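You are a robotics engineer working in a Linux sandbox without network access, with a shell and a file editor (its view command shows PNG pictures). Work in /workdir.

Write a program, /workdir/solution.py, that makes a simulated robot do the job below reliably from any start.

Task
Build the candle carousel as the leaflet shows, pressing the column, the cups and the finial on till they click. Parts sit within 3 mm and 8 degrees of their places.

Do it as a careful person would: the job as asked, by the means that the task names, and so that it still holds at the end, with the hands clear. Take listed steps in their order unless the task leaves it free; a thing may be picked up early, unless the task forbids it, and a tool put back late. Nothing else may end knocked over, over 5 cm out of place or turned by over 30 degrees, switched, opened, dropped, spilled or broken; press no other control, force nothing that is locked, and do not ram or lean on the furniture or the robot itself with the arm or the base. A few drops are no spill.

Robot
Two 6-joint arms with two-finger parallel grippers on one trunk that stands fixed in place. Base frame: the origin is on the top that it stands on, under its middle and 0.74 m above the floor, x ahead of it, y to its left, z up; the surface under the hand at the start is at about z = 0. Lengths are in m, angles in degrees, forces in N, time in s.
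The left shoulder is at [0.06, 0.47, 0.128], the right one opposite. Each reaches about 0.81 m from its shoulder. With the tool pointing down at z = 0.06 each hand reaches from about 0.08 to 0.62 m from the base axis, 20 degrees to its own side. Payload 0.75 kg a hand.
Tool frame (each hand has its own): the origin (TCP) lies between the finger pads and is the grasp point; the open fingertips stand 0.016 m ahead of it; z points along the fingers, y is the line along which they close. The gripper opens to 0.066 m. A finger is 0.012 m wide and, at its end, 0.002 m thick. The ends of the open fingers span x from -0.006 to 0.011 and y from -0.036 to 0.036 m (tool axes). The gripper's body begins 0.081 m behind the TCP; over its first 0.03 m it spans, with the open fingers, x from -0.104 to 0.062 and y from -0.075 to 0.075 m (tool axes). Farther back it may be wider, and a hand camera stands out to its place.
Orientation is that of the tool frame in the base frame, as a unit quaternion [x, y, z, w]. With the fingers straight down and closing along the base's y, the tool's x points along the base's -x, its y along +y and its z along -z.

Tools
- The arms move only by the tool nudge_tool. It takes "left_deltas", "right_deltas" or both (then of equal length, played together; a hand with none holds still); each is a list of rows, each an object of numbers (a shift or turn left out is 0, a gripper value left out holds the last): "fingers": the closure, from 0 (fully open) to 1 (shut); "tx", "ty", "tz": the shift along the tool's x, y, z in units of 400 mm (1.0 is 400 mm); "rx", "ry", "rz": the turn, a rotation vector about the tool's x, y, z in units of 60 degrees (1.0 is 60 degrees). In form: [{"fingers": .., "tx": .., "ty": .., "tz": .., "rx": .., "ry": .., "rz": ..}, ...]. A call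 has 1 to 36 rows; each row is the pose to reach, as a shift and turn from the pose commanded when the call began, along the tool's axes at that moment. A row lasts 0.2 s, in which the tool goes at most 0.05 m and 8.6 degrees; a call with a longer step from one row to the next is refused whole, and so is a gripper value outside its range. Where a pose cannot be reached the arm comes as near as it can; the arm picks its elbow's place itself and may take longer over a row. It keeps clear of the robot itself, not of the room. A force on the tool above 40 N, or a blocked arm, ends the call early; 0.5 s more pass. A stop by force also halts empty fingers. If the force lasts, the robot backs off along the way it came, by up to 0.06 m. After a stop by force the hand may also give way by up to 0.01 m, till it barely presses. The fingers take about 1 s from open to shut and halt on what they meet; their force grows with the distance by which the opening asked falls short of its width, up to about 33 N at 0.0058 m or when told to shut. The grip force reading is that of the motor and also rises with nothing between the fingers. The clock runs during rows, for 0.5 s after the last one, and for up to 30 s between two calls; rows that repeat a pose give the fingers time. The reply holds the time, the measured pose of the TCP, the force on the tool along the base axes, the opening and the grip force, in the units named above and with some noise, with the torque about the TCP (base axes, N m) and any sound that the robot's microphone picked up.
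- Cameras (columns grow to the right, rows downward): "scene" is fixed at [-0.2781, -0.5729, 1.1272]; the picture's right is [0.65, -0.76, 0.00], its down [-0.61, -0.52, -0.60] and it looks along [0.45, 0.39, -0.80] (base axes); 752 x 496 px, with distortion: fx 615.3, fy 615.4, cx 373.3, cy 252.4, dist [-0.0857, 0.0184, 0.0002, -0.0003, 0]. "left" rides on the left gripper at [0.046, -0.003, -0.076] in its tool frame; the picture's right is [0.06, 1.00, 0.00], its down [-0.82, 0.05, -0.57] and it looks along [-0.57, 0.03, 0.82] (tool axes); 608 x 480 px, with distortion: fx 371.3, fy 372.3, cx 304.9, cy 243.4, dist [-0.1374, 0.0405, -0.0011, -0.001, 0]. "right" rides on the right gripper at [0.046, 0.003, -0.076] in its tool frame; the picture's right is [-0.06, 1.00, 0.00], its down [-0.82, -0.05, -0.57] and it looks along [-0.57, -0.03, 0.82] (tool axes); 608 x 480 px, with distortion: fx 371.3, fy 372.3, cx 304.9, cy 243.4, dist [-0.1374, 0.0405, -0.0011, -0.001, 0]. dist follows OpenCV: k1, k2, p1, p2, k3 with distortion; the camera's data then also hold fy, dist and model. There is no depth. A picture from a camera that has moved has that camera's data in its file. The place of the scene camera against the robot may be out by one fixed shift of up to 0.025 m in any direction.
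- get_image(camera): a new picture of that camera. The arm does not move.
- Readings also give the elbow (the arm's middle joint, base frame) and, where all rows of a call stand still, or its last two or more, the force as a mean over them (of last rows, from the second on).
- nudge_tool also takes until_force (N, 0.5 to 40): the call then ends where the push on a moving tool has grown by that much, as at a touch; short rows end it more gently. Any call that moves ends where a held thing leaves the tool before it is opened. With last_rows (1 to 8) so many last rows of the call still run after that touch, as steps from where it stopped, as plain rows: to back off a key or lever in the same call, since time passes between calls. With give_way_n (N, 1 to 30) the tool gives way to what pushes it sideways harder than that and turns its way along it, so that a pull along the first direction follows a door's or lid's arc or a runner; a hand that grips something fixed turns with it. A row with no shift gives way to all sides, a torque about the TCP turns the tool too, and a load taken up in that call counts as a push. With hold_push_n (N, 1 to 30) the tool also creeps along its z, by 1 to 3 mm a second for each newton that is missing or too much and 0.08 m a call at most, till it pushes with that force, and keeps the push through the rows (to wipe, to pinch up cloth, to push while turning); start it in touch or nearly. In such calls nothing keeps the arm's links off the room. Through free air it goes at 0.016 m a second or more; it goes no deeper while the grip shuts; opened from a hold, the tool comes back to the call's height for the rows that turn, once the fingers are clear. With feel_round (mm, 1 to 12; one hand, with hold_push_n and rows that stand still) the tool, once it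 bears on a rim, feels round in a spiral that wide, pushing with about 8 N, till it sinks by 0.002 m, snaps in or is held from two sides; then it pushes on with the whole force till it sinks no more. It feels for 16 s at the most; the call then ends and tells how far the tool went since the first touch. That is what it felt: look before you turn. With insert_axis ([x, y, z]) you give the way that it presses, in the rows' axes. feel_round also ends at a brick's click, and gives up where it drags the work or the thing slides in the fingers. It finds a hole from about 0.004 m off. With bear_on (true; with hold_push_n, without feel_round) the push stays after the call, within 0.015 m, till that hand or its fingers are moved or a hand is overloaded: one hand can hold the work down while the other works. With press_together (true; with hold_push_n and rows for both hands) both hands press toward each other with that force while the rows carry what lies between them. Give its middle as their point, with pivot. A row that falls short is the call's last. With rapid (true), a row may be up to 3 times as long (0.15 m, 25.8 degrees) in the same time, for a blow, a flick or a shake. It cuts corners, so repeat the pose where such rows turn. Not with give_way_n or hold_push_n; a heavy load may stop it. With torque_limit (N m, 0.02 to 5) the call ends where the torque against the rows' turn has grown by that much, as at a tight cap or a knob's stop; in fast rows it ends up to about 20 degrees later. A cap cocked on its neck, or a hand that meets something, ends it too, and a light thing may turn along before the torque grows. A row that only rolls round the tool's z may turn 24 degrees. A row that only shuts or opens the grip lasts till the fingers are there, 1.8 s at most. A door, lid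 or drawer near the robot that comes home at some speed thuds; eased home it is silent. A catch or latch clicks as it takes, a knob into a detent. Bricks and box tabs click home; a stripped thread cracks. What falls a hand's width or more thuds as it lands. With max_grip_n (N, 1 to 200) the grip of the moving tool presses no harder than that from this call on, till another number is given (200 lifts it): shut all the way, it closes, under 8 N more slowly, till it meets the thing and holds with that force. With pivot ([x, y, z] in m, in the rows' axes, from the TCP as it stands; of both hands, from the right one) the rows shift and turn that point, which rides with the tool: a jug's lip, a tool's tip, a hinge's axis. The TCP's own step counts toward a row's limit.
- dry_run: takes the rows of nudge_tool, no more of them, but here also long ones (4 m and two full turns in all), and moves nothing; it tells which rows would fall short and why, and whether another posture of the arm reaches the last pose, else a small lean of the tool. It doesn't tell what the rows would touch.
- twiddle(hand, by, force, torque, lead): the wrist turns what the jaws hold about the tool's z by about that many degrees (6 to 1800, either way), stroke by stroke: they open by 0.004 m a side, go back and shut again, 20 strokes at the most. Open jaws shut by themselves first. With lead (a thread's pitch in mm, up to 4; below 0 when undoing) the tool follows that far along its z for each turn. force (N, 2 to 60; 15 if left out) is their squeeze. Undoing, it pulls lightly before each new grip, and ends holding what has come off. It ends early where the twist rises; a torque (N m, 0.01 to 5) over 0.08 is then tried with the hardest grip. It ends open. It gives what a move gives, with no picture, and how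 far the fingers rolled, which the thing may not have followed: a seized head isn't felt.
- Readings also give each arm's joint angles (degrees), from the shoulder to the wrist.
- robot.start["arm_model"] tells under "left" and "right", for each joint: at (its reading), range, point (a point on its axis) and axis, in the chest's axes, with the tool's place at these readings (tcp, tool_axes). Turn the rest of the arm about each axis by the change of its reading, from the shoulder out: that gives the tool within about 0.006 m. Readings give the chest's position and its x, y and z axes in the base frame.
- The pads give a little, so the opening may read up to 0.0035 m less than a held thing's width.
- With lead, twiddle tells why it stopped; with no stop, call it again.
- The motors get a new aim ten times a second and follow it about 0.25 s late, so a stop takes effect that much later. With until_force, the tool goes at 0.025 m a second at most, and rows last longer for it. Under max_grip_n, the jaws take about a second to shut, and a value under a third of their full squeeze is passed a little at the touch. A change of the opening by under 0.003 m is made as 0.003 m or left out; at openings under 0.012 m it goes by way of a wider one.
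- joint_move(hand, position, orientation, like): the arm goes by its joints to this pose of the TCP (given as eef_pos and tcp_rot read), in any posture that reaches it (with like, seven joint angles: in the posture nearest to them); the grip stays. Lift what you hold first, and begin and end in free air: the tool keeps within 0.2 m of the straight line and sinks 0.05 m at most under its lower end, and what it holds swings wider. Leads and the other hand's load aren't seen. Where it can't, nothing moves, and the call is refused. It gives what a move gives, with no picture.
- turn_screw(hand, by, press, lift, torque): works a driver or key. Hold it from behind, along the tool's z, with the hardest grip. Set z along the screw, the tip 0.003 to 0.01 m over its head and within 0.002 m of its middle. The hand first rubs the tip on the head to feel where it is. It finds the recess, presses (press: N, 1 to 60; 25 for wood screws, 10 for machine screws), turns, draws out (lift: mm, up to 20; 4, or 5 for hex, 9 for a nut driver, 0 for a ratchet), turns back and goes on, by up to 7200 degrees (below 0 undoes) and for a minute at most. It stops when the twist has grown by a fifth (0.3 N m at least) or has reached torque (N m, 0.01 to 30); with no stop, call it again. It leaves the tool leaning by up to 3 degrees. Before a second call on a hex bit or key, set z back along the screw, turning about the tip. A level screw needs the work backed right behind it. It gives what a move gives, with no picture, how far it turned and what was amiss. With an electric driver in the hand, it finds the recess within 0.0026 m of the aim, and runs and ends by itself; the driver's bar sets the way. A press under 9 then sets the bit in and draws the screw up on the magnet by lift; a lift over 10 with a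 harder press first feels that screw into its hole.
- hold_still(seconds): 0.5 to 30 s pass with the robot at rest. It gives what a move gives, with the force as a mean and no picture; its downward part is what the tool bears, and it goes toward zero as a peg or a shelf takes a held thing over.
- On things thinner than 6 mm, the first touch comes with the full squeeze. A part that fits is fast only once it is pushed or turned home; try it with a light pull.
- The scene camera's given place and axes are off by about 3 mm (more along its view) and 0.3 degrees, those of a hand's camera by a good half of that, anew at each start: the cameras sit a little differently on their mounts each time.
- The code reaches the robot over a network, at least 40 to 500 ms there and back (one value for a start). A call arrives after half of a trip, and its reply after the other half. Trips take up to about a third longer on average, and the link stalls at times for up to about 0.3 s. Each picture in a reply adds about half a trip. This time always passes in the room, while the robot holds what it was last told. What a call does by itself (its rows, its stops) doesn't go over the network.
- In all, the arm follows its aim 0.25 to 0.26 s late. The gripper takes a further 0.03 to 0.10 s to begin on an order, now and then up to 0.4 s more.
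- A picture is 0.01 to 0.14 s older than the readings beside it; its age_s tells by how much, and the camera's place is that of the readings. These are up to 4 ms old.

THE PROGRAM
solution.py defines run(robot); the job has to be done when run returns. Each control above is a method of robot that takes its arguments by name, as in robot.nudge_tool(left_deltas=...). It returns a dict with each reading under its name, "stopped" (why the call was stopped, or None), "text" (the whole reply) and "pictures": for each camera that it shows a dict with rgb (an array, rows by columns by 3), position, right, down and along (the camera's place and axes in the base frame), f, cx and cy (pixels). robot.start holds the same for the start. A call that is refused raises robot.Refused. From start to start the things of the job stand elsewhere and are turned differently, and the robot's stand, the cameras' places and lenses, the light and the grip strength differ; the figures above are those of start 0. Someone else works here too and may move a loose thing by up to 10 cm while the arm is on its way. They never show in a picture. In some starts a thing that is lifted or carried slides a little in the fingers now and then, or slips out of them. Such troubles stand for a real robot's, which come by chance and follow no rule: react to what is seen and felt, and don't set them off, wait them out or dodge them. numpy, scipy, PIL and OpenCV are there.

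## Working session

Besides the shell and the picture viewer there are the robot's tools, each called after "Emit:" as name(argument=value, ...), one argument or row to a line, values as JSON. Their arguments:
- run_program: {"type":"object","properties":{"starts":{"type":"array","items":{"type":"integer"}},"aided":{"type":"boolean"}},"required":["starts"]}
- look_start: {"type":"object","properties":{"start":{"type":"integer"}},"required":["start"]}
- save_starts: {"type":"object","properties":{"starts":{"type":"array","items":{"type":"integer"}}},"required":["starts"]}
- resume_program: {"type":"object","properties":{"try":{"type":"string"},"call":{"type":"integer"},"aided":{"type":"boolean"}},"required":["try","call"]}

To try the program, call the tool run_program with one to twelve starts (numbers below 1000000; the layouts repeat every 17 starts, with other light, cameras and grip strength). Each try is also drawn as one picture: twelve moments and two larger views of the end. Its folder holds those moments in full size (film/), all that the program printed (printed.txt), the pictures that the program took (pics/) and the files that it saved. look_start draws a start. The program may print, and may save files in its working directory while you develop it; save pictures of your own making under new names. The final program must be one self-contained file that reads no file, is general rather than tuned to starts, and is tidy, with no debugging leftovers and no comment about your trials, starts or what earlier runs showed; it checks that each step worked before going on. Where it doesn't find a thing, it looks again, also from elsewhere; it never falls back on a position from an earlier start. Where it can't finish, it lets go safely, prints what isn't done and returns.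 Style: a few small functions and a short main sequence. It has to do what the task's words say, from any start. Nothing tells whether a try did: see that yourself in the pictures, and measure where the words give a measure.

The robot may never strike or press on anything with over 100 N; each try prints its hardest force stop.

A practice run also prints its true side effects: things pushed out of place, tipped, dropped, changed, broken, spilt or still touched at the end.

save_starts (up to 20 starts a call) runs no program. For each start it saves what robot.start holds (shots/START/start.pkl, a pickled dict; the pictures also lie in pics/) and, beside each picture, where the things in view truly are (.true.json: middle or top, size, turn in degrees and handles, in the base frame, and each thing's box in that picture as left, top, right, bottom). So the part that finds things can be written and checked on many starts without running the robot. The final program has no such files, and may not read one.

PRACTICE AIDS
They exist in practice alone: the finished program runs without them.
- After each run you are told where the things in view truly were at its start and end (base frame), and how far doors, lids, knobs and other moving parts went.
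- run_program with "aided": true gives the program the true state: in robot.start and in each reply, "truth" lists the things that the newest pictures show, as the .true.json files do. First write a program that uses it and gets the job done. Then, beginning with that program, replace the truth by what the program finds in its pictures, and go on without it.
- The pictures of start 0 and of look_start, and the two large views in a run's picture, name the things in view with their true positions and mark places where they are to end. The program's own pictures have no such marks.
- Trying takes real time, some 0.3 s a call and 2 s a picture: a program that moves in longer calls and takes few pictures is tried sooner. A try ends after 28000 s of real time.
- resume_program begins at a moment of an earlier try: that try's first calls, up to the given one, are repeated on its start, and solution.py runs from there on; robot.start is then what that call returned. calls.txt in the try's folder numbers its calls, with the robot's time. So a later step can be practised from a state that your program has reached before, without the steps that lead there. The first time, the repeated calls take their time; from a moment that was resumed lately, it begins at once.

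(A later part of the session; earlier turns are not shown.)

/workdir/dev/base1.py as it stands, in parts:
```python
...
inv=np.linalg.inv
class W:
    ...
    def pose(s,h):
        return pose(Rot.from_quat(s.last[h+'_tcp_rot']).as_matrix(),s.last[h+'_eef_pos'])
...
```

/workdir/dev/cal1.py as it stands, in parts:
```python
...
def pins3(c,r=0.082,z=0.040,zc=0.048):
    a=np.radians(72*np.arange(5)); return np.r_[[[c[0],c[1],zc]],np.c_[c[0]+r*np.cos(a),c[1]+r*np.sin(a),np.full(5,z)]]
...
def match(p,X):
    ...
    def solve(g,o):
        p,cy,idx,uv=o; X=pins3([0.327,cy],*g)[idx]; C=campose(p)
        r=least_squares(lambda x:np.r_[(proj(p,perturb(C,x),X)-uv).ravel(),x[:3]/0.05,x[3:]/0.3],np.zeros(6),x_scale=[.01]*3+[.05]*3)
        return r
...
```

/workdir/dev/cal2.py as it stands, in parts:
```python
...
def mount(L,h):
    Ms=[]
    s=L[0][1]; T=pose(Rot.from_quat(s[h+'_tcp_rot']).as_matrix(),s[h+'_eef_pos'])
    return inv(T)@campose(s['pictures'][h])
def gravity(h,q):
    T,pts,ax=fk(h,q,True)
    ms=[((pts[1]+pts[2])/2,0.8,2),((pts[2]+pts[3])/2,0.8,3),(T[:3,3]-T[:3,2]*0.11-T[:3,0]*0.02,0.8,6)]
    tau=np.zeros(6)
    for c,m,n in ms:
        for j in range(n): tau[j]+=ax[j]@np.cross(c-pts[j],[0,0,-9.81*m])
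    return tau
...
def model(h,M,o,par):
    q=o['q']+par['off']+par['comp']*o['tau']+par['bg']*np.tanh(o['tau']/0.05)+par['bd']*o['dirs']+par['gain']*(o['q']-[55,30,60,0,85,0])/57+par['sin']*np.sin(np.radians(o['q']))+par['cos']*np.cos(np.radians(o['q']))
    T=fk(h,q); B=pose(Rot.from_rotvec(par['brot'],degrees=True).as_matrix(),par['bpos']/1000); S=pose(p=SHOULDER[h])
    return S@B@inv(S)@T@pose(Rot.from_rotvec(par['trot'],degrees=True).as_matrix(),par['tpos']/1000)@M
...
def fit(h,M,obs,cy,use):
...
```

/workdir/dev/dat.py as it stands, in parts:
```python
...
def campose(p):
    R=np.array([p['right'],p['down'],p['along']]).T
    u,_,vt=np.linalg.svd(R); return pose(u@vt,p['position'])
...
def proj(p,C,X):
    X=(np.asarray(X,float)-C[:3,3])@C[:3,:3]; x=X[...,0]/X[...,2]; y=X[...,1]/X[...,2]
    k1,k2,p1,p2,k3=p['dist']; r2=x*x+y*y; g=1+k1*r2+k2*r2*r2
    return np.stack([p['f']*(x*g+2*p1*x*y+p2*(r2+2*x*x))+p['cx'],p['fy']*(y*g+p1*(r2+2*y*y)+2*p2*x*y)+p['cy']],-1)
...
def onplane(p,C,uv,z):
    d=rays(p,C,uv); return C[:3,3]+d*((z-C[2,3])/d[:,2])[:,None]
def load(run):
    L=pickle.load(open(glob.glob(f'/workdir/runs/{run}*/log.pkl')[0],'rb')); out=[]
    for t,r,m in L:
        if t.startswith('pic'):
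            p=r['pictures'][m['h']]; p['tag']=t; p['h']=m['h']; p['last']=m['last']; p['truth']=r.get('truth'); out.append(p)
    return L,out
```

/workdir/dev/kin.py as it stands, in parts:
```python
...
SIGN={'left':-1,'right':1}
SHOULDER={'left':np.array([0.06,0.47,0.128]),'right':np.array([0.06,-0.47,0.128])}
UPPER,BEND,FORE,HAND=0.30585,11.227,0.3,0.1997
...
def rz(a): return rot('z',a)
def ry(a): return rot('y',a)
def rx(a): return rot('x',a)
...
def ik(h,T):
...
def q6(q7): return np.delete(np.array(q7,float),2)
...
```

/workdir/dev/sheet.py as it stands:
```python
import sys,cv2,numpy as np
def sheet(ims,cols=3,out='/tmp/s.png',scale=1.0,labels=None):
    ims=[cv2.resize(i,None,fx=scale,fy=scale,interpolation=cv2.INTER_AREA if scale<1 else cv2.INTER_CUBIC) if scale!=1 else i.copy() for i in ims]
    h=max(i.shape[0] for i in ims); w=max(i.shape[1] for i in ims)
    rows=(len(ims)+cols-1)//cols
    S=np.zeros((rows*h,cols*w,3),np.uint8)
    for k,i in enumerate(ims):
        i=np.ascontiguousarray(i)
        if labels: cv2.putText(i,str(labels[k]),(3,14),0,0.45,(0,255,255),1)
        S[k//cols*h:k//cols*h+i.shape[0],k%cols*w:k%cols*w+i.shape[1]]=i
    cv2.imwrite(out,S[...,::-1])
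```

Emit:
run_program(
  starts=[0],
  aided=true,
)

```text
start 0: the program ran to its end; ended at 238 s after 232 calls; force stops 0; side effects: none; picture: runs/004_start0/film.png
truly, at the start (base frame, m): star base middle [0.337, -0.042, 0.03], turned -90.0 degrees; carousel candle middle [0.303, 0.321, 0.059], turned -90.0 degrees; carousel candle middle [0.303, 0.277, 0.059], turned -90.0 degrees; carousel candle middle [0.303, 0.233, 0.059], turned -90.0 degrees; carousel candle middle [0.303, 0.189, 0.059], turned -90.0 degrees; carousel candle middle [0.303, 0.145, 0.059], turned -90.0 degrees; fan hub middle [0.468, -0.177, 0.033], turned -90.0 degrees; fan vane middle [0.443, 0.32, 0.041], turned 0.0 degrees; fan vane middle [0.443, 0.258, 0.041], turned 0.0 degrees; fan vane middle [0.443, 0.196, 0.041], turned 0.0 degrees; fan vane middle [0.443, -0.28, 0.041], turned 0.0 degrees; fan vane middle [0.443, -0.342, 0.041], turned 0.0 degrees; fan vane middle [0.443, -0.404, 0.041], turned 0.0 degrees; centre column middle [0.394, 0.115, 0.027], turned -168.0 degrees; candle cup middle [0.166, -0.192, 0.015], turned 157.0 degrees; candle cup middle [0.371, -0.212, 0.027], turned 55.0 degrees
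truly, at the end (base frame, m): star base middle [0.337, -0.042, 0.03], turned -90.0 degrees; carousel candle middle [0.303, 0.321, 0.059], turned -90.0 degrees; carousel candle middle [0.303, 0.277, 0.059], turned -90.0 degrees; carousel candle middle [0.303, 0.233, 0.059], turned -90.0 degrees; carousel candle middle [0.303, 0.189, 0.059], turned -90.0 degrees; carousel candle middle [0.303, 0.145, 0.059], turned -90.0 degrees; fan hub middle [0.468, -0.177, 0.033], turned -90.0 degrees; fan vane middle [0.443, 0.32, 0.041], turned 0.0 degrees; fan vane middle [0.443, 0.258, 0.041], turned 0.0 degrees; fan vane middle [0.443, 0.196, 0.041], turned 0.0 degrees; fan vane middle [0.443, -0.28, 0.041], turned 0.0 degrees; fan vane middle [0.443, -0.342, 0.041], turned 0.0 degrees; fan vane middle [0.443, -0.404, 0.041], turned 0.0 degrees; centre column middle [0.394, 0.115, 0.027], turned -168.0 degrees; candle cup middle [0.166, -0.192, 0.015], turned 157.0 degrees; candle cup middle [0.371, -0.212, 0.027], turned 55.0 degrees
```

```bash
cd /workdir/dev; grep -c refused ../runs/004_start0/say.txt; grep -v "o 0.06[0-9]* *$" ../runs/004_start0/say.txt | head -5; cat > cal3.py <<'E'
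from cal2 import *
np.set_printoptions(precision=2,suppress=True,linewidth=200)
import cal2
def data2(run,cy,h):
    L,P=load(run); M=mount(L,h); obs=[]
    for p in P:
        if p['h']!=h: continue
        prev=q6(p['last'][h+'_joint angles'])
        T=campose(p)@inv(M); q=min(ik(h,T),key=lambda s:np.abs(s-prev).sum())
        o=dict(p=p,q=q,tau=gravity(h,q),dirs=np.zeros(6),tag=p['tag'])
        if p['tag'] in('pic','picstar','pichyst'):
            mm=match(p,pins3([0.327,cy],*G))
            if mm is not None and len(mm[0])>=4: o.update(idx=mm[0],uv=mm[1])
        obs.append(o)
    return M,obs
def resid(h,M,o,par,cy):
    return (proj(o['p'],model(h,M,o,par),pins3([0.327,cy],*G)[o['idx']])-o['uv'])
if __name__=='__main__':
  for run,cy in [('004_start0',-0.042),('003_start2',-0.042)]:
    for h in ['left','right']:
        M,al=data2(run,cy,h); obs=[o for o in al if 'idx' in o]; print(run,h,len(obs))
        for it in range(3):
            par=fit(h,M,obs,cy,['off','tpos','bpos','comp'])
            e=np.array([np.abs(resid(h,M,o,par,cy)).max() for o in obs])
            if e.max()<3: break
            o=obs.pop(e.argmax()); print('drop',o['q'],o['tau'],resid(h,M,o,par,cy).ravel())
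        for use in [['off','tpos','bpos'],['off','tpos','bpos','brot'],['off','tpos','bpos','comp','bg'],['off','tpos','bpos','comp','gain'],['off','tpos','bpos','comp','brot','trot'],['off','tpos','bpos','comp','sin','cos'],['off','tpos','bpos','comp']]:
            par=fit(h,M,obs,cy,use)
        print({k:par[k] for k in use})
E
python3 cal3.py
```

```text
2
refused it found no way there; nothing moved
refused it found no way there; nothing moved
move r 183.1 err [ -0.3   3.5 -10.8] [-0.7  0.9  0.8] F [-1.7, -2.2, -0.3] o 0.0659  ['right hand out of reach, approached as far as the arm can: row 3 (row 3: the arm is stretched; short by 0.004 m and 0.0 degrees)']
004_start0 left 24
['off', 'tpos', 'bpos', 'comp'] rms 0.37
['off', 'tpos', 'bpos'] rms 0.39
['off', 'tpos', 'bpos', 'brot'] rms 0.37
['off', 'tpos', 'bpos', 'comp', 'bg'] rms 0.36
['off', 'tpos', 'bpos', 'comp', 'gain'] rms 0.3
['off', 'tpos', 'bpos', 'comp', 'brot', 'trot'] rms 0.34
['off', 'tpos', 'bpos', 'comp', 'sin', 'cos'] rms 0.28
['off', 'tpos', 'bpos', 'comp'] rms 0.37
{'off': array([-0.02, -0.  ,  0.36,  0.17,  0.79, -0.8 ]), 'tpos': array([-1.93,  1.02,  2.64]), 'bpos': array([ 0.54, -0.42,  0.18]), 'comp': array([-0.  , -0.03, -0.17,  0.28,  0.46,  0.02])}
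004_start0 right 27
['off', 'tpos', 'bpos', 'comp'] rms 0.38
['off', 'tpos', 'bpos'] rms 0.4
['off', 'tpos', 'bpos', 'brot'] rms 0.35
['off', 'tpos', 'bpos', 'comp', 'bg'] rms 0.36
['off', 'tpos', 'bpos', 'comp', 'gain'] rms 0.34
['off', 'tpos', 'bpos', 'comp', 'brot', 'trot'] rms 0.34
['off', 'tpos', 'bpos', 'comp', 'sin', 'cos'] rms 0.31
['off', 'tpos', 'bpos', 'comp'] rms 0.38
{'off': array([-0.03, -0.1 , -0.55, -0.  , -1.43,  1.03]), 'tpos': array([-2.08,  1.54,  5.34]), 'bpos': array([-5.57, -0.35,  2.72]), 'comp': array([-0.  , -0.01,  0.11,  0.32,  0.02, -5.53])}
003_start2 left 32
['off', 'tpos', 'bpos', 'comp'] rms 1.95
drop [ 64.69  46.15  37.36   0.73 101.95  22.19] [ 0.    8.64  3.59  0.05  0.08 -0.  ] [  3.61 -13.56   1.76 -14.3    1.94 -12.99   5.1  -11.76   4.14 -14.45]
['off', 'tpos', 'bpos', 'comp'] rms 0.54
['off', 'tpos', 'bpos'] rms 0.56
['off', 'tpos', 'bpos', 'brot'] rms 0.52
['off', 'tpos', 'bpos', 'comp', 'bg'] rms 0.53
['off', 'tpos', 'bpos', 'comp', 'gain'] rms 0.45
['off', 'tpos', 'bpos', 'comp', 'brot', 'trot'] rms 0.48
['off', 'tpos', 'bpos', 'comp', 'sin', 'cos'] rms 0.42
['off', 'tpos', 'bpos', 'comp'] rms 0.54
{'off': array([-0.58,  0.32, -0.79,  2.56, -1.92, -3.65]), 'tpos': array([-2.4 , -0.58,  5.68]), 'bpos': array([-7.27,  3.46,  3.65]), 'comp': array([ 0.  , -0.03,  0.07,  0.09, -0.06,  0.8 ])}
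003_start2 right 28
['off', 'tpos', 'bpos', 'comp'] rms 0.51
['off', 'tpos', 'bpos'] rms 0.52
['off', 'tpos', 'bpos', 'brot'] rms 0.5
['off', 'tpos', 'bpos', 'comp', 'bg'] rms 0.51
['off', 'tpos', 'bpos', 'comp', 'gain'] rms 0.43
['off', 'tpos', 'bpos', 'comp', 'brot', 'trot'] rms 0.46
['off', 'tpos', 'bpos', 'comp', 'sin', 'cos'] rms 0.41
['off', 'tpos', 'bpos', 'comp'] rms 0.51
{'off': array([-0.65,  0.42,  0.88,  2.03, -1.84,  1.43]), 'tpos': array([-1.17, -0.13,  1.1 ]), 'bpos': array([-7.87, -1.67,  1.96]), 'comp': array([ 0.  , -0.03, -0.29, -0.31,  0.17,  0.33])}
```

```bash
cd /workdir/dev; cat > cal4.py <<'E'
from cal3 import *
import os
if not os.path.exists('/tmp/sets.pkl'):
    sets=[]
    for run,cy in [('004_start0',-0.042),('003_start2',-0.042),('003_start1',0.008)]:
        for h in ['left','right']:
            M,al=data2(run,cy,h); obs=[o for o in al if 'idx' in o and not(abs(o['q'][0]-64.69)<0.02 and abs(o['q'][1]-46.15)<0.02)]
            for o in obs: o['p']={k:v for k,v in o['p'].items() if k not in('rgb','truth')}
            sets.append((run,cy,h,M,obs))
    pickle.dump(sets,open('/tmp/sets.pkl','wb'))
sets=pickle.load(open('/tmp/sets.pkl','rb'))
def R(axis,a): return Rot.from_rotvec(np.outer(a,axis)).as_matrix()
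X_,Y_,Z_=np.eye(3)
def camera(h,M,q,tau,par):
    s=SIGN[h]; r=np.radians(q)
    q=np.radians(q+par['off']+par['comp']*tau+par['bg']*np.tanh(tau/0.05)+par['gain']*(q-[55,30,60,0,85,0])/57+par['sin']*np.sin(r)+par['cos']*np.cos(r)+par['s2']*np.sin(2*r)+par['c2']*np.cos(2*r))
    k=np.radians(par['skew']); l=par['len']/1000
    A=Rot.from_rotvec(par['brot'],degrees=True).as_matrix()@R(Z_,s*q[:,0])@rx(par['skew'][0])
    E=SHOULDER[h]+par['bpos']/1000+(A@R(Y_,q[:,1]+np.radians(BEND)))@np.array([0,l[3],UPPER+l[0]])
    B=A@R(Y_,q[:,1])@rx(par['skew'][1])@rz(par['skew'][2])@R(Y_,q[:,2]); W=E+B@np.array([l[2],0,FORE+l[1]])
    Rr=B@rx(par['skew'][3])@R(Z_,s*q[:,3])@rx(par['skew'][4])@R(Y_,q[:,4])@rx(par['skew'][5])@R(Z_,s*q[:,5])
    P=W+Rr@(np.array([0,0,HAND])+par['tpos']/1000+M[:3,3])
    return Rr@Rot.from_rotvec(par['trot'],degrees=True).as_matrix()@M[:3,:3],P
SZ=dict(off=(6,3),comp=(6,.5),bg=(6,.3),gain=(6,.5),sin=(6,.3),cos=(6,.3),s2=(6,.3),c2=(6,.3),brot=(3,.5),bpos=(3,10),trot=(3,.2),tpos=(3,1.5),skew=(6,.3),len=(4,1),intr=(4,2))
def joint(use,shared=True):
    n=sum(SZ[k][0] for k in use); sig=np.concatenate([np.full(SZ[k][0],SZ[k][1]) for k in use])
    def unpack(x):
        par={k:np.zeros(n[0]) for k,n in SZ.items()}; i=0
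        for k in use: par[k]=x[i:i+SZ[k][0]]; i+=SZ[k][0]
        return par
    pre=[]
    for run,cy,h,M,obs in sets:
        pre.append((np.array([o['q'] for o in obs]),np.array([o['tau'] for o in obs]),np.concatenate([[i]*len(o['idx']) for i,o in enumerate(obs)]),np.concatenate([o['idx'] for o in obs]),np.concatenate([o['uv'] for o in obs])))
    def res1(k,x,g):
        run,cy,h,M,obs=sets[k]; q,tau,ii,idx,uv=pre[k]; par=unpack(x)
        Rc,P=camera(h,M,q,tau,par); X=pins3([0.327,cy],g[0]/1000,g[1]/1000)[idx]
        Xc=np.einsum('nij,ni->nj',Rc[ii],X-P[ii]); p=dict(obs[0]['p']); p['f']+=par['intr'][0]+g[2]; p['fy']+=par['intr'][1]*.2+par['intr'][0]+g[2]; p['cx']+=par['intr'][2]+g[3]; p['cy']+=par['intr'][3]+g[4]
        return (proj(p,np.eye(4),Xc)-uv).ravel()
    def res(x): return np.concatenate([res1(k,x[5+k*n:5+(k+1)*n],x[:5]) for k in range(len(sets))]+[0.3*x[5:]/np.tile(sig,len(sets))])
    x=np.r_[82.7,42.1,0,0,0,np.zeros(n*len(sets))]
    for it in range(4):
        r0=res(x); J=np.zeros((len(r0),len(x))); o=0
        for k in range(len(sets)):
            xs=x[5+k*n:5+(k+1)*n]; b=res1(k,xs,x[:5])
            for j in range(5): d=np.eye(5)[j]*1e-3; J[o:o+len(b),j]=(res1(k,xs,x[:5]+d)-b)/1e-3
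            for j in range(n): d=np.eye(n)[j]*1e-3; J[o:o+len(b),5+k*n+j]=(res1(k,xs+d,x[:5])-b)/1e-3
            o+=len(b)
        J[o:,5:]=np.diag(0.3/np.tile(sig,len(sets)))
        x=x-np.linalg.lstsq(J,r0,rcond=None)[0]
    print(use[3:],x[:5],np.array([np.std(res1(k,x[5+k*n:5+(k+1)*n],x[:5])) for k in range(len(sets))]))
    return [unpack(x[5+k*n:5+(k+1)*n]) for k in range(len(sets))]
if __name__=='__main__':
    b=['off','bpos','tpos']
    for ex in [[],['comp'],['brot'],['trot'],['bg'],['gain'],['sin','cos'],['s2','c2'],['skew'],['len'],['intr'],['comp','brot','trot'],['comp','brot','trot','bg'],['comp','brot','trot','gain'],['comp','brot','trot','sin','cos'],['comp','brot','trot','skew','len']]:
        ps=joint(b+ex)
    for p in joint(b+['comp','brot','trot']): print({k:p[k] for k in b+['comp','brot','trot']})
E
python3 cal4.py | sed 's/array//g'
```

```text
[] [83.98 42.    0.75 -0.41  0.25] [0.29 0.32 0.46 0.38 0.47 0.53]
['comp'] [83.95 42.02  0.38 -0.32  0.11] [0.28 0.31 0.46 0.37 0.43 0.47]
['brot'] [84.06 41.99  0.38 -0.41  0.18] [0.28 0.27 0.42 0.36 0.46 0.47]
['trot'] [83.98 41.99  0.77 -0.87 -0.12] [0.29 0.31 0.46 0.37 0.45 0.52]
['bg'] [83.98 42.    0.74 -0.38  0.34] [0.29 0.31 0.44 0.36 0.46 0.53]
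['gain'] [83.85 42.01  0.85 -0.35  0.35] [0.29 0.3  0.45 0.36 0.4  0.52]
['sin', 'cos'] [84.   42.01  0.61 -0.29  0.47] [0.25 0.28 0.4  0.36 0.37 0.44]
['s2', 'c2'] [83.94 42.    1.05 -0.22  0.45] [0.25 0.3  0.4  0.36 0.37 0.45]
['skew'] [84.03 42.01  0.62 -0.46  0.26] [0.27 0.28 0.43 0.37 0.37 0.5 ]
['len'] [84.01 42.01  0.57 -0.47  0.23] [0.29 0.31 0.45 0.37 0.42 0.48]
['intr'] [83.95 42.01  0.84 -0.49  0.28] [0.29 0.31 0.46 0.37 0.45 0.51]
['comp', 'brot', 'trot'] [84.01 41.99  0.18 -0.65 -0.49] [0.26 0.26 0.4  0.35 0.4  0.4 ]
['comp', 'brot', 'trot', 'bg'] [84.03 41.99  0.09 -0.64 -0.31] [0.26 0.25 0.38 0.34 0.39 0.4 ]
['comp', 'brot', 'trot', 'gain'] [84.13 41.97  0.45 -0.73 -0.05] [0.25 0.25 0.38 0.33 0.35 0.36]
['comp', 'brot', 'trot', 'sin', 'cos'] [84.22 41.97  0.22 -0.61 -0.06] [0.24 0.24 0.36 0.33 0.33 0.32]
['comp', 'brot', 'trot', 'skew', 'len'] [84.07 41.99 -0.03 -0.63 -0.22] [0.23 0.24 0.35 0.33 0.32 0.36]
['comp', 'brot', 'trot'] [84.01 41.99  0.18 -0.65 -0.49] [0.26 0.26 0.4  0.35 0.4  0.4 ]
{'off': ([-0.18, -0.35, -0.01,  0.15,  0.8 , -1.03]), 'bpos': ([-0.72, -1.02, -0.29]), 'tpos': ([ 0.35,  0.73, -2.02]), 'comp': ([-0.  , -0.02, -0.07, -0.13,  0.08,  0.01]), 'brot': ([0.22, 0.36, 0.01]), 'trot': ([-0.01,  0.03, -0.01])}
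{'off': ([ 0.11, -0.63, -0.15, -0.01, -1.38,  1.19]), 'bpos': ([-4.18, -1.15,  0.7 ]), 'tpos': ([-0.01,  1.3 ,  0.09]), 'comp': ([ 0.  , -0.01, -0.02, -0.16, -0.17, -0.25]), 'brot': ([-0.3 ,  0.59,  0.  ]), 'trot': ([ 0.  ,  0.11, -0.01])}
{'off': ([-0.77,  0.33, -0.71,  2.58, -1.87, -3.9 ]), 'bpos': ([-8.84,  3.  ,  1.87]), 'tpos': ([-1.03, -1.21,  2.1 ]), 'comp': ([ 0.  , -0.02,  0.03, -0.02, -0.12, -0.2 ]), 'brot': ([-0.28,  0.33,  0.02]), 'trot': ([-0.09,  0.11,  0.04])}
{'off': ([-0.7 ,  0.37,  0.65,  2.06, -1.96,  1.44]), 'bpos': ([-8.5 , -1.3 ,  2.91]), 'tpos': ([-0.1 , -0.01, -0.85]), 'comp': ([ 0.  , -0.01, -0.19,  0.09,  0.29, -0.1 ]), 'brot': ([-0.  , -0.23, -0.02]), 'trot': ([0.15, 0.1 , 0.01])}
{'off': ([ 1.34, -0.39,  0.73, -3.64, -3.06, -0.26]), 'bpos': ([-8.68, -2.12,  2.38]), 'tpos': ([-0.71, -1.88, -0.73]), 'comp': ([ 0.  ,  0.02, -0.15,  0.35,  0.11, -0.1 ]), 'brot': ([ 0.39,  0.02, -0.02]), 'trot': ([0.07, 0.3 , 0.03])}
{'off': ([ 0.53,  0.08,  1.55, -2.14,  2.86, -0.18]), 'bpos': ([5.52, 0.74, 0.63]), 'tpos': ([ 0.48,  0.36, -1.23]), 'comp': ([-0.  , -0.04, -0.54, -0.06,  0.48,  0.08]), 'brot': ([0.01, 0.5 , 0.01]), 'trot': ([ 0.14, -0.06, -0.01])}
```

```bash
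cd /workdir/dev; cat > cal5.py <<'E'
from cal4 import *
ps=joint(['off','bpos','tpos','comp','brot','trot'])
out={}
for (run,cy,h,M,_),par in zip(sets,ps):
    M,al=data2(run,cy,h)
    Rc,P=camera(h,M,np.array([o['q'] for o in al]),np.array([o['tau'] for o in al]),par)
    for o,r,p in zip(al,Rc,P):
        o['p']['C']=pose(r,p); o['p']['mount']=pose(Rot.from_rotvec(par['trot'],degrees=True).as_matrix()@M[:3,:3],M[:3,3]+par['tpos']/1000); o['p']['run']=run; o['p']['cy_']=cy
        out.setdefault(o['tag'][3:] or 'star',[]).append(o['p'])
pickle.dump(out,open('/workdir/dev/views.pkl','wb'))
print({k:len(v) for k,v in out.items()})
E
python3 cal5.py; cat >> dat.py <<'E'
def crop(p,X,half,out=300,img=None):
    C=p['C']; uv=proj(p,C,np.array(X)); d=np.linalg.norm(np.array(X)-C[:3,3]); r=half/d*p['f']; s=out/2/r
    A=np.array([[s,0,out/2-s*uv[0]],[0,s,out/2-s*uv[1]]])
    return cv2.warpAffine(p['rgb'] if img is None else img,A,(out,out),flags=cv2.INTER_CUBIC),A
E
python3 - <<'E'
from dat import *
V=pickle.load(open('views.pkl','rb'))
ims=[crop(p,[0.505,0.035,0.02],0.035)[0] for p in V['finial']]+[crop(p,[0.468,-0.177,0.03],0.052)[0] for p in V['hub']]+[crop(p,[0.166,-0.192,0.015],0.028)[0] for p in V['cup']]+[crop(p,[0.303,0.233,0.06],0.05)[0] for p in V['candle']]+[crop(p,[0.43,-0.342,0.045],0.055)[0] for p in V['vane']]
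sheet(ims,5,'/tmp/a.png')
E
```

```text
['comp', 'brot', 'trot'] [84.01 41.99  0.18 -0.65 -0.49] [0.26 0.26 0.4  0.35 0.4  0.4 ]
{'star': 164, 'column': 4, 'finial': 3, 'candle': 5, 'hub': 5, 'vane': 7, 'cup': 5, 'hyst': 24}
```

View /tmp/a.png

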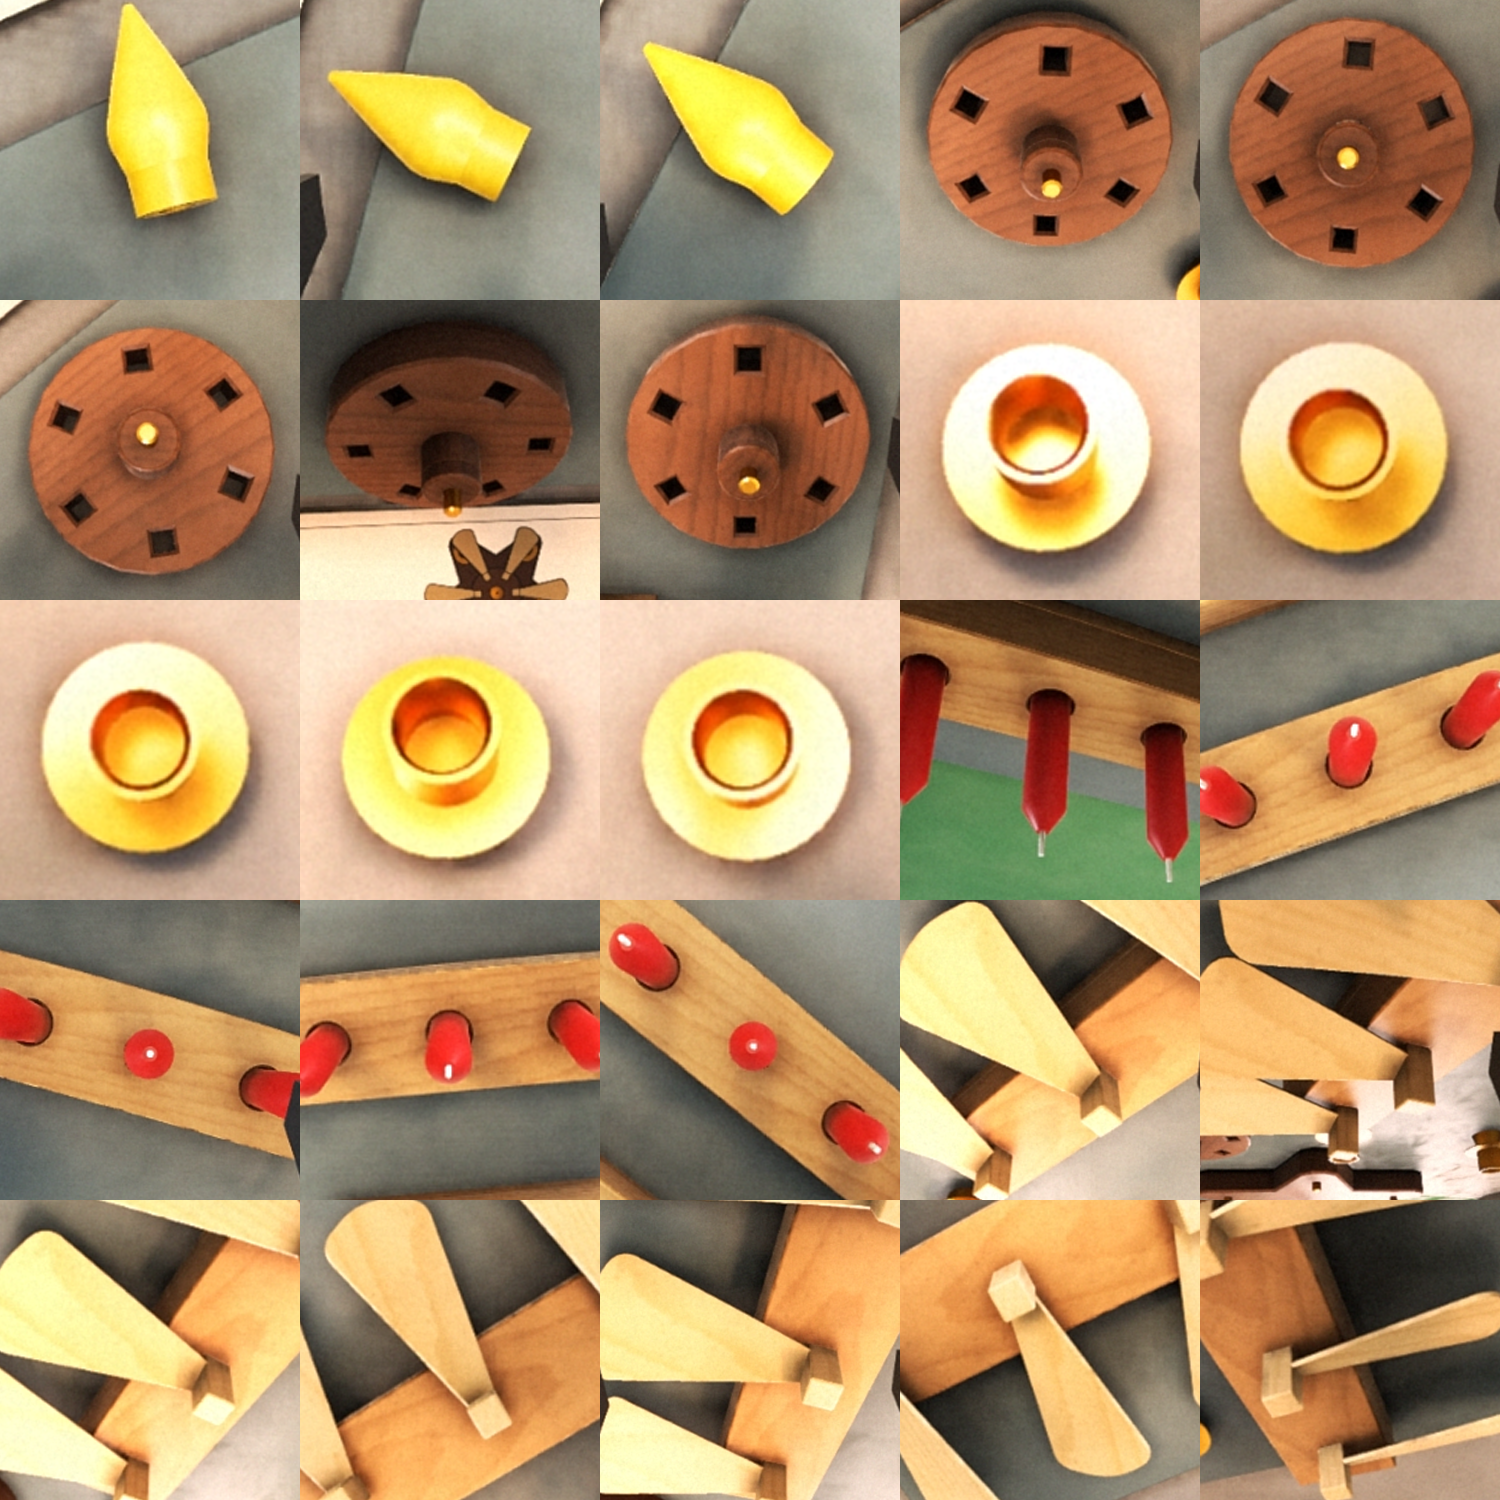

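```bash
cd /workdir/dev; cat > sil.py <<'E'
from dat import *
np.set_printoptions(precision=2,suppress=True,linewidth=200)
def apply(T,X): return X@T[:3,:3].T+T[:3,3]
def lathe(prof,n=32):
    a=np.linspace(0,2*np.pi,n,endpoint=False); rings=[np.c_[r*np.cos(a),r*np.sin(a),np.full(n,z)]/1000 for z,r in prof]
    return [np.r_[a,b] for a,b in zip(rings,rings[1:])]
def outline(p,pieces,gap=4):
    C=p['C']; hulls=[]; S=[]; off=0
    for k,V in enumerate(pieces):
        X=(V-C[:3,3])@C[:3,:3]; u=X[:,:2]/np.maximum(X[:,2:],0.01)*p['f']
        i=cv2.convexHull(u.astype(np.float32),returnPoints=False).ravel(); j=np.roll(i,-1)
        e=u[j]-u[i]; l=np.linalg.norm(e,axis=1)+1e-9; n=np.c_[e[:,1],-e[:,0]]/l[:,None]
        hulls.append((n,(n*u[i]).sum(1))); cum=np.r_[0,np.cumsum(l)]
        s=np.arange(gap/2,cum[-1],gap); m=np.searchsorted(cum,s)-1; t=(s-cum[m])/l[m]
        S.append((i[m]+off,j[m]+off,t,u[i[m]]+e[m]*t[:,None]+n[m]*0.7)); off+=len(V)
    i,j,t,u=[np.concatenate(a) for a in zip(*S)]
    ok=np.ones(len(t),bool)
    for n,d in hulls: ok&=(u@n.T-d).max(1)>0
    return i[ok],j[ok],t[ok,None]
def edges(p,img,A,B,t,reach):
    X=A+(B-A)*t; uv=proj(p,p['C'],X); e=proj(p,p['C'],X+(B-A)*0.01)-uv; n=np.c_[e[:,1],-e[:,0]]/np.linalg.norm(e,axis=1)[:,None]
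    s=np.arange(-reach-2,reach+2.1,0.5); g=(uv[:,None]+n[:,None]*s[:,None]).astype(np.float32)
    c=cv2.remap(img,g[...,0],g[...,1],cv2.INTER_LINEAR,borderValue=(np.nan,)*4)
    d=np.linalg.norm(c[:,4:]-c[:,:-4],axis=2) if c.ndim==3 else np.maximum(c[:,:-4]-c[:,4:],0); s=s[2:-2]
    ok=np.isfinite(d).all(1); d=np.nan_to_num(d)
    k=np.clip((d*np.exp(-0.3*(s/reach)**2)).argmax(1),2,len(s)-3); r=np.arange(len(k))
    a,b,c=d[r,k-2],d[r,k],d[r,k+2]; sub=np.clip(0.5*(a-c)/np.minimum(a-2*b+c,-1e-6),-1,1)
    return uv+n*(s[k]+sub)[:,None],n,b*ok
def lab(p): return cv2.cvtColor(cv2.GaussianBlur(p['rgb'],(0,0),0.7).astype(np.float32)/255,cv2.COLOR_RGB2LAB)*np.float32([0.4,1,1])
def fingermask(p):
    g=cv2.GaussianBlur(p['rgb'],(0,0),1.5).max(2)
    m=np.zeros(g.shape,np.uint8)
    cv2.fillPoly(m,[np.array([(200,140),(205,200),(105,480),(0,480),(0,200)]),np.array([(410,140),(405,200),(495,480),(608,480),(608,200)])],1)
    return m>0
def fitshape(views,make,x0,sig,reaches=(10,6,4,3,2,2),feat=lab,thr=4):
    x=np.array(x0,float); sig=np.array(sig,float); imgs=[feat(p) for p in views]; fm=fingermask(views[0])
    for reach in reaches:
        obs=[]
        for k,(p,img) in enumerate(zip(views,imgs)):
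            P=make(x,k); V=np.concatenate(P); i,j,t=outline(p,P); uv,n,st=edges(p,img,V[i],V[j],t,reach)
            ok=(st>thr)&~fm[np.clip(uv[:,1],0,479).astype(int),np.clip(uv[:,0],0,607).astype(int)]
            obs.append((i[ok],j[ok],t[ok],uv[ok],n[ok]))
        def res(x):
            out=[]
            for k,(p,(i,j,t,uv,n)) in enumerate(zip(views,obs)):
                V=np.concatenate(make(x,k)); out.append(((proj(p,p['C'],V[i]+(V[j]-V[i])*t)-uv)*n).sum(1))
            return np.concatenate(out)
        r=res(x); J=np.stack([(res(x+np.eye(len(x))[k]*0.01)-r)/0.01 for k in range(len(x))],1); dx=np.zeros(len(x))
        for it in range(8):
            w=1/(1+((r+J@dx)/(reach*0.25))**2)**2 if it else np.ones(len(r))
            H=J.T@(J*w[:,None])+np.diag(1/sig**2); dx=-np.linalg.solve(H,J.T@(w*r)+(x-x0)/sig**2)
        x=x+dx
    r=res(x); print('n',len(r),'med',np.median(np.abs(r)).round(2),'in1',np.mean(np.abs(r)<1).round(2))
    return x
def overlay(p,P,X,half,out=330):
    im,A=crop(p,X,half,out); V=np.concatenate(P); i,j,t=outline(p,P,3)
    for u in proj(p,p['C'],V[i]+(V[j]-V[i])*t)@A[:,:2].T+A[:,2]: cv2.circle(im,(int(u[0]*8),int(u[1]*8)),6,(0,80,255),-1,cv2.LINE_AA,3)
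    return im
def place(P,T): return [apply(T,V) for V in P]
E
cat > g1.py <<'E'
from sil import *
V=pickle.load(open('views.pkl','rb'))
ims=[]
# unrolled profile of lying parts
def unroll(p,T,L,r,px=8):
    zz,ss=np.meshgrid(np.arange(-5,L+5,1/px),np.arange(-r,r,1/px)); a=T[:3,2]; o=T[:3,3]
    side=np.cross(a,p['C'][:3,3]-o); side/=np.linalg.norm(side)
    uv=proj(p,p['C'],o+zz[...,None]*a/1000+ss[...,None]*side/1000).astype(np.float32)
    im=cv2.remap(p['rgb'],uv[...,0],uv[...,1],cv2.INTER_CUBIC)
    for z in range(0,L+1,10): cv2.line(im,((z+5)*px,0),((z+5)*px,12),(255,255,255),1); cv2.putText(im,str(z),((z+5)*px-8,26),0,0.4,(255,255,255))
    return im
def lying(x): return pose(rz(x[3])@ry(x[4]),np.array(x[:3])/1000)
colp=[(0,21),(6,21),(20,12),(30,9),(55,12),(90,8.5),(130,8),(136,10),(142,6),(142.1,1.8),(174,1.8),(180,0.3)]
def mk(x,k):
    pr=np.array(colp)+x[5:].reshape(-1,2); return place(lathe(pr),lying(x))
x0=np.r_[394+90*np.cos(np.radians(12)),115+90*np.sin(np.radians(12)),34,-168,95,np.zeros(2*len(colp))]
s=np.tile([4,3],(len(colp),1)); s[0,0]=1e-3
x=fitshape(V['column'],mk,x0,np.r_[5,5,3,3,2,s.ravel()],(14,10,8,6,4,3,2,2))
print(x[:5],(np.array(colp)+x[5:].reshape(-1,2)).round(1).tolist())
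ims=[unroll(p,lying(x),180,26,7) for p in V['column'][:2]]
finp=[(0,9.5),(12,9.5),(17,11),(23,12),(28,10.5),(50,1.2),(52,0.3)]
def mk(x,k):
    pr=np.array(finp)+x[5:].reshape(-1,2); return place(lathe(pr),lying(x))
p=V['finial'][1]; _,A=crop(p,[0.505,0.035,0.02],0.035); a,b=onplane(p,p['C'],(np.array([[515,165],[330,75]])-[300,0]-A[:,2])/A[0,0],0.023)
x0=np.r_[a*1000,np.degrees(np.arctan2(*(b-a)[1::-1])),85,np.zeros(2*len(finp))]
s=np.tile([3,2],(len(finp),1)); s[0,0]=1e-3
x=fitshape(V['finial'],mk,x0,np.r_[5,5,3,5,5,s.ravel()],(14,10,8,6,4,3,2,2))
print(x[:5],(np.array(finp)+x[5:].reshape(-1,2)).round(1).tolist())
ims.append(np.hstack([unroll(p,lying(x),55,16,10) for p in V['finial'][:2]]))
sheet(ims,1,'/tmp/a.png')
E
python3 g1.py
```

```text
/workdir/dev/sil.py:51: RuntimeWarning: divide by zero encountered in divide
  H=J.T@(J*w[:,None])+np.diag(1/sig**2); dx=-np.linalg.solve(H,J.T@(w*r)+(x-x0)/sig**2)
/workdir/dev/sil.py:51: RuntimeWarning: invalid value encountered in divide
  H=J.T@(J*w[:,None])+np.diag(1/sig**2); dx=-np.linalg.solve(H,J.T@(w*r)+(x-x0)/sig**2)
Traceback (most recent call last):
  File "/workdir/dev/g1.py", line 18, in <module>
    x=fitshape(V['column'],mk,x0,np.r_[5,5,3,3,2,s.ravel()],(14,10,8,6,4,3,2,2))
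  File "/workdir/dev/sil.py", line 40, in fitshape
    P=make(x,k); V=np.concatenate(P); i,j,t=outline(p,P); uv,n,st=edges(p,img,V[i],V[j],t,reach)
                                            ~~~~~~~^^^^^
  File "/workdir/dev/sil.py", line 14, in outline
    s=np.arange(gap/2,cum[-1],gap); m=np.searchsorted(cum,s)-1; t=(s-cum[m])/l[m]
ValueError: arange: cannot compute length
```

View /tmp/a.png

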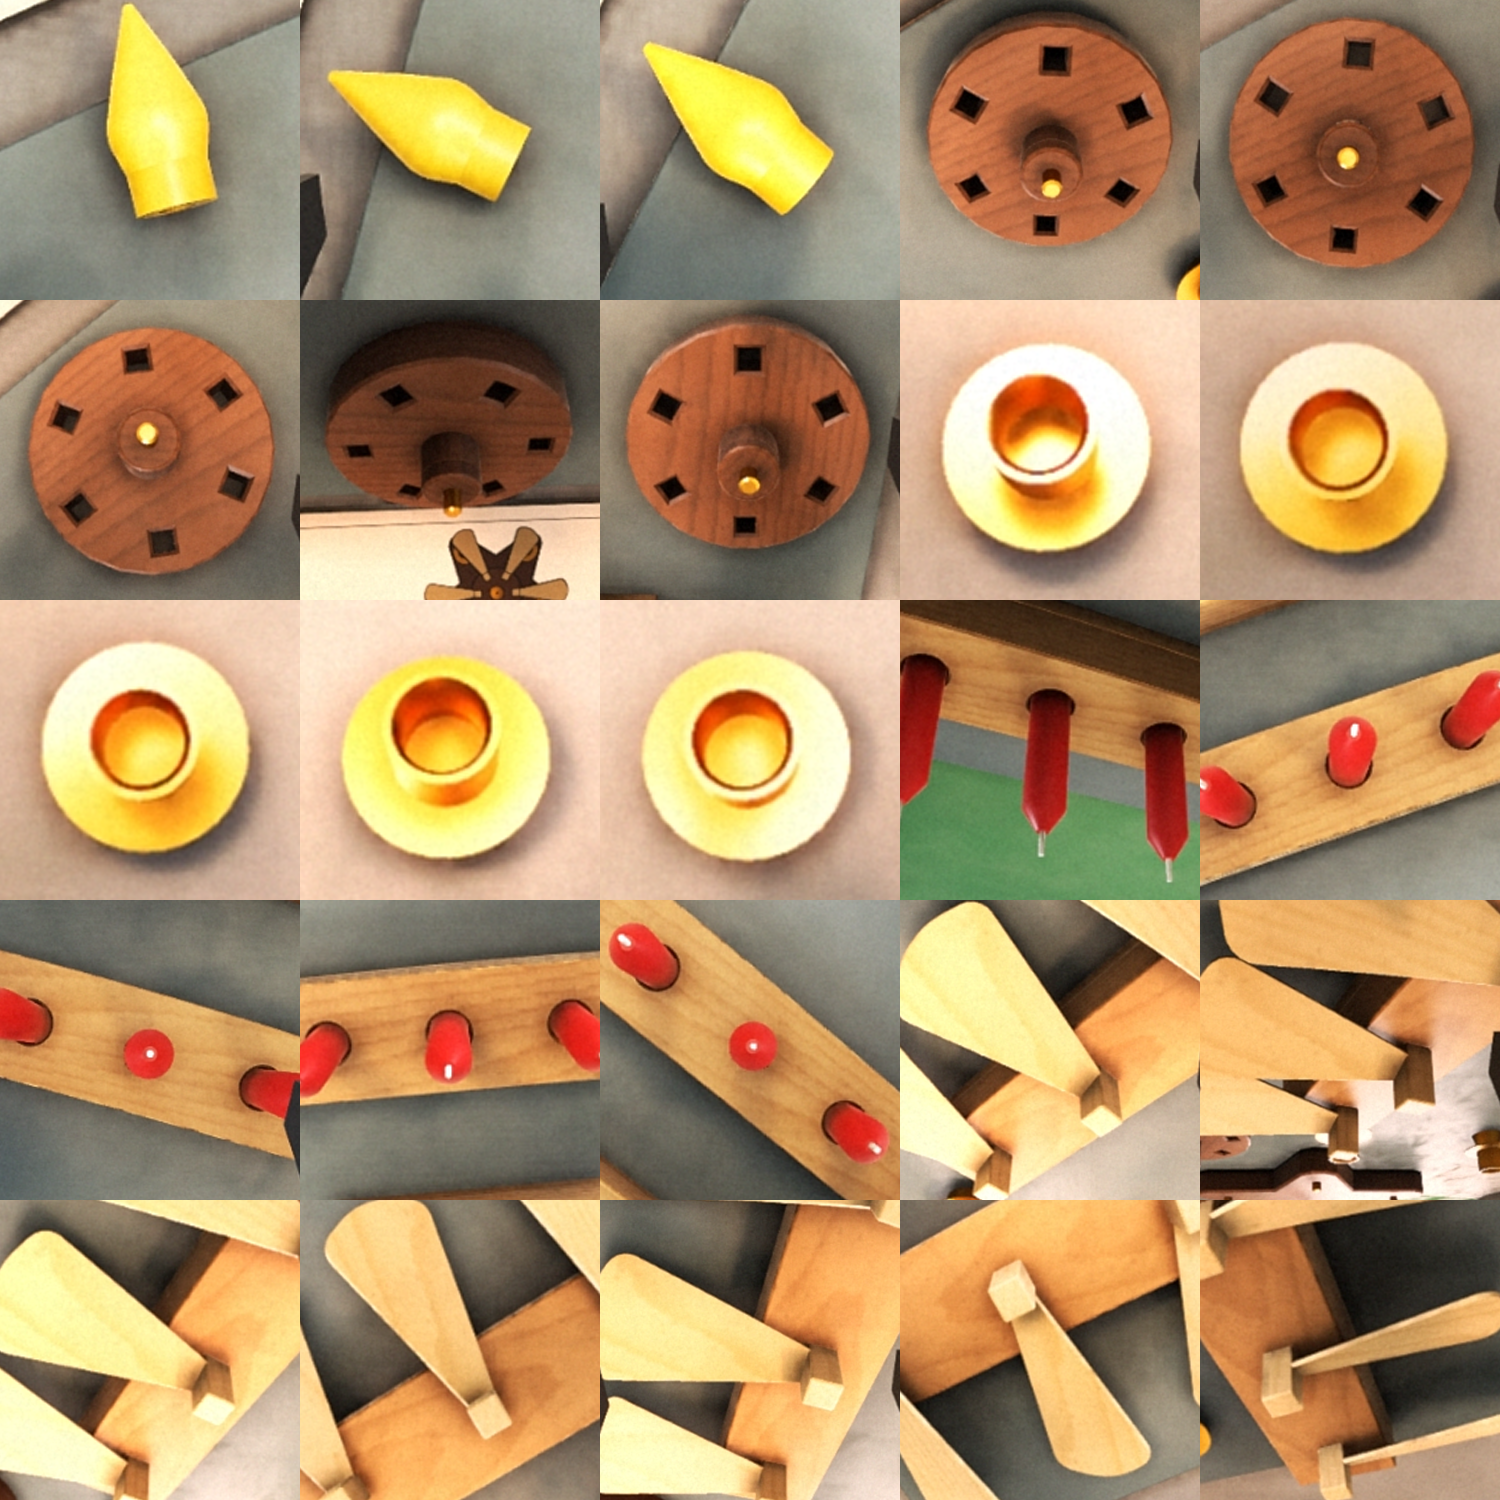

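```bash
cd /workdir/dev; rm -f /tmp/a.png; sed -i 's/np.tile(\[4,3\]/np.tile([4.,3]/; s/np.tile(\[3,2\]/np.tile([3.,2]/' g1.py; python3 g1.py
```

```text
n 656 med 0.15 in1 0.81
[ 480.99  134.14   34.46 -167.78   94.44] [[0.0, 21.1], [9.3, 21.1], [19.2, 12.9], [26.6, 9.2], [50.1, 12.5], [85.3, 8.5], [131.7, 8.5], [139.8, 10.0], [145.6, 5.9], [142.1, 1.5], [174.6, 1.5], [178.4, 0.8]]
n 242 med 0.11 in1 0.98
[490.45  35.07  21.29 -10.64  82.74] [[0.0, 9.1], [9.2, 9.2], [16.8, 11.2], [20.3, 10.9], [27.1, 8.4], [49.9, 1.3], [54.6, 0.7]]
```

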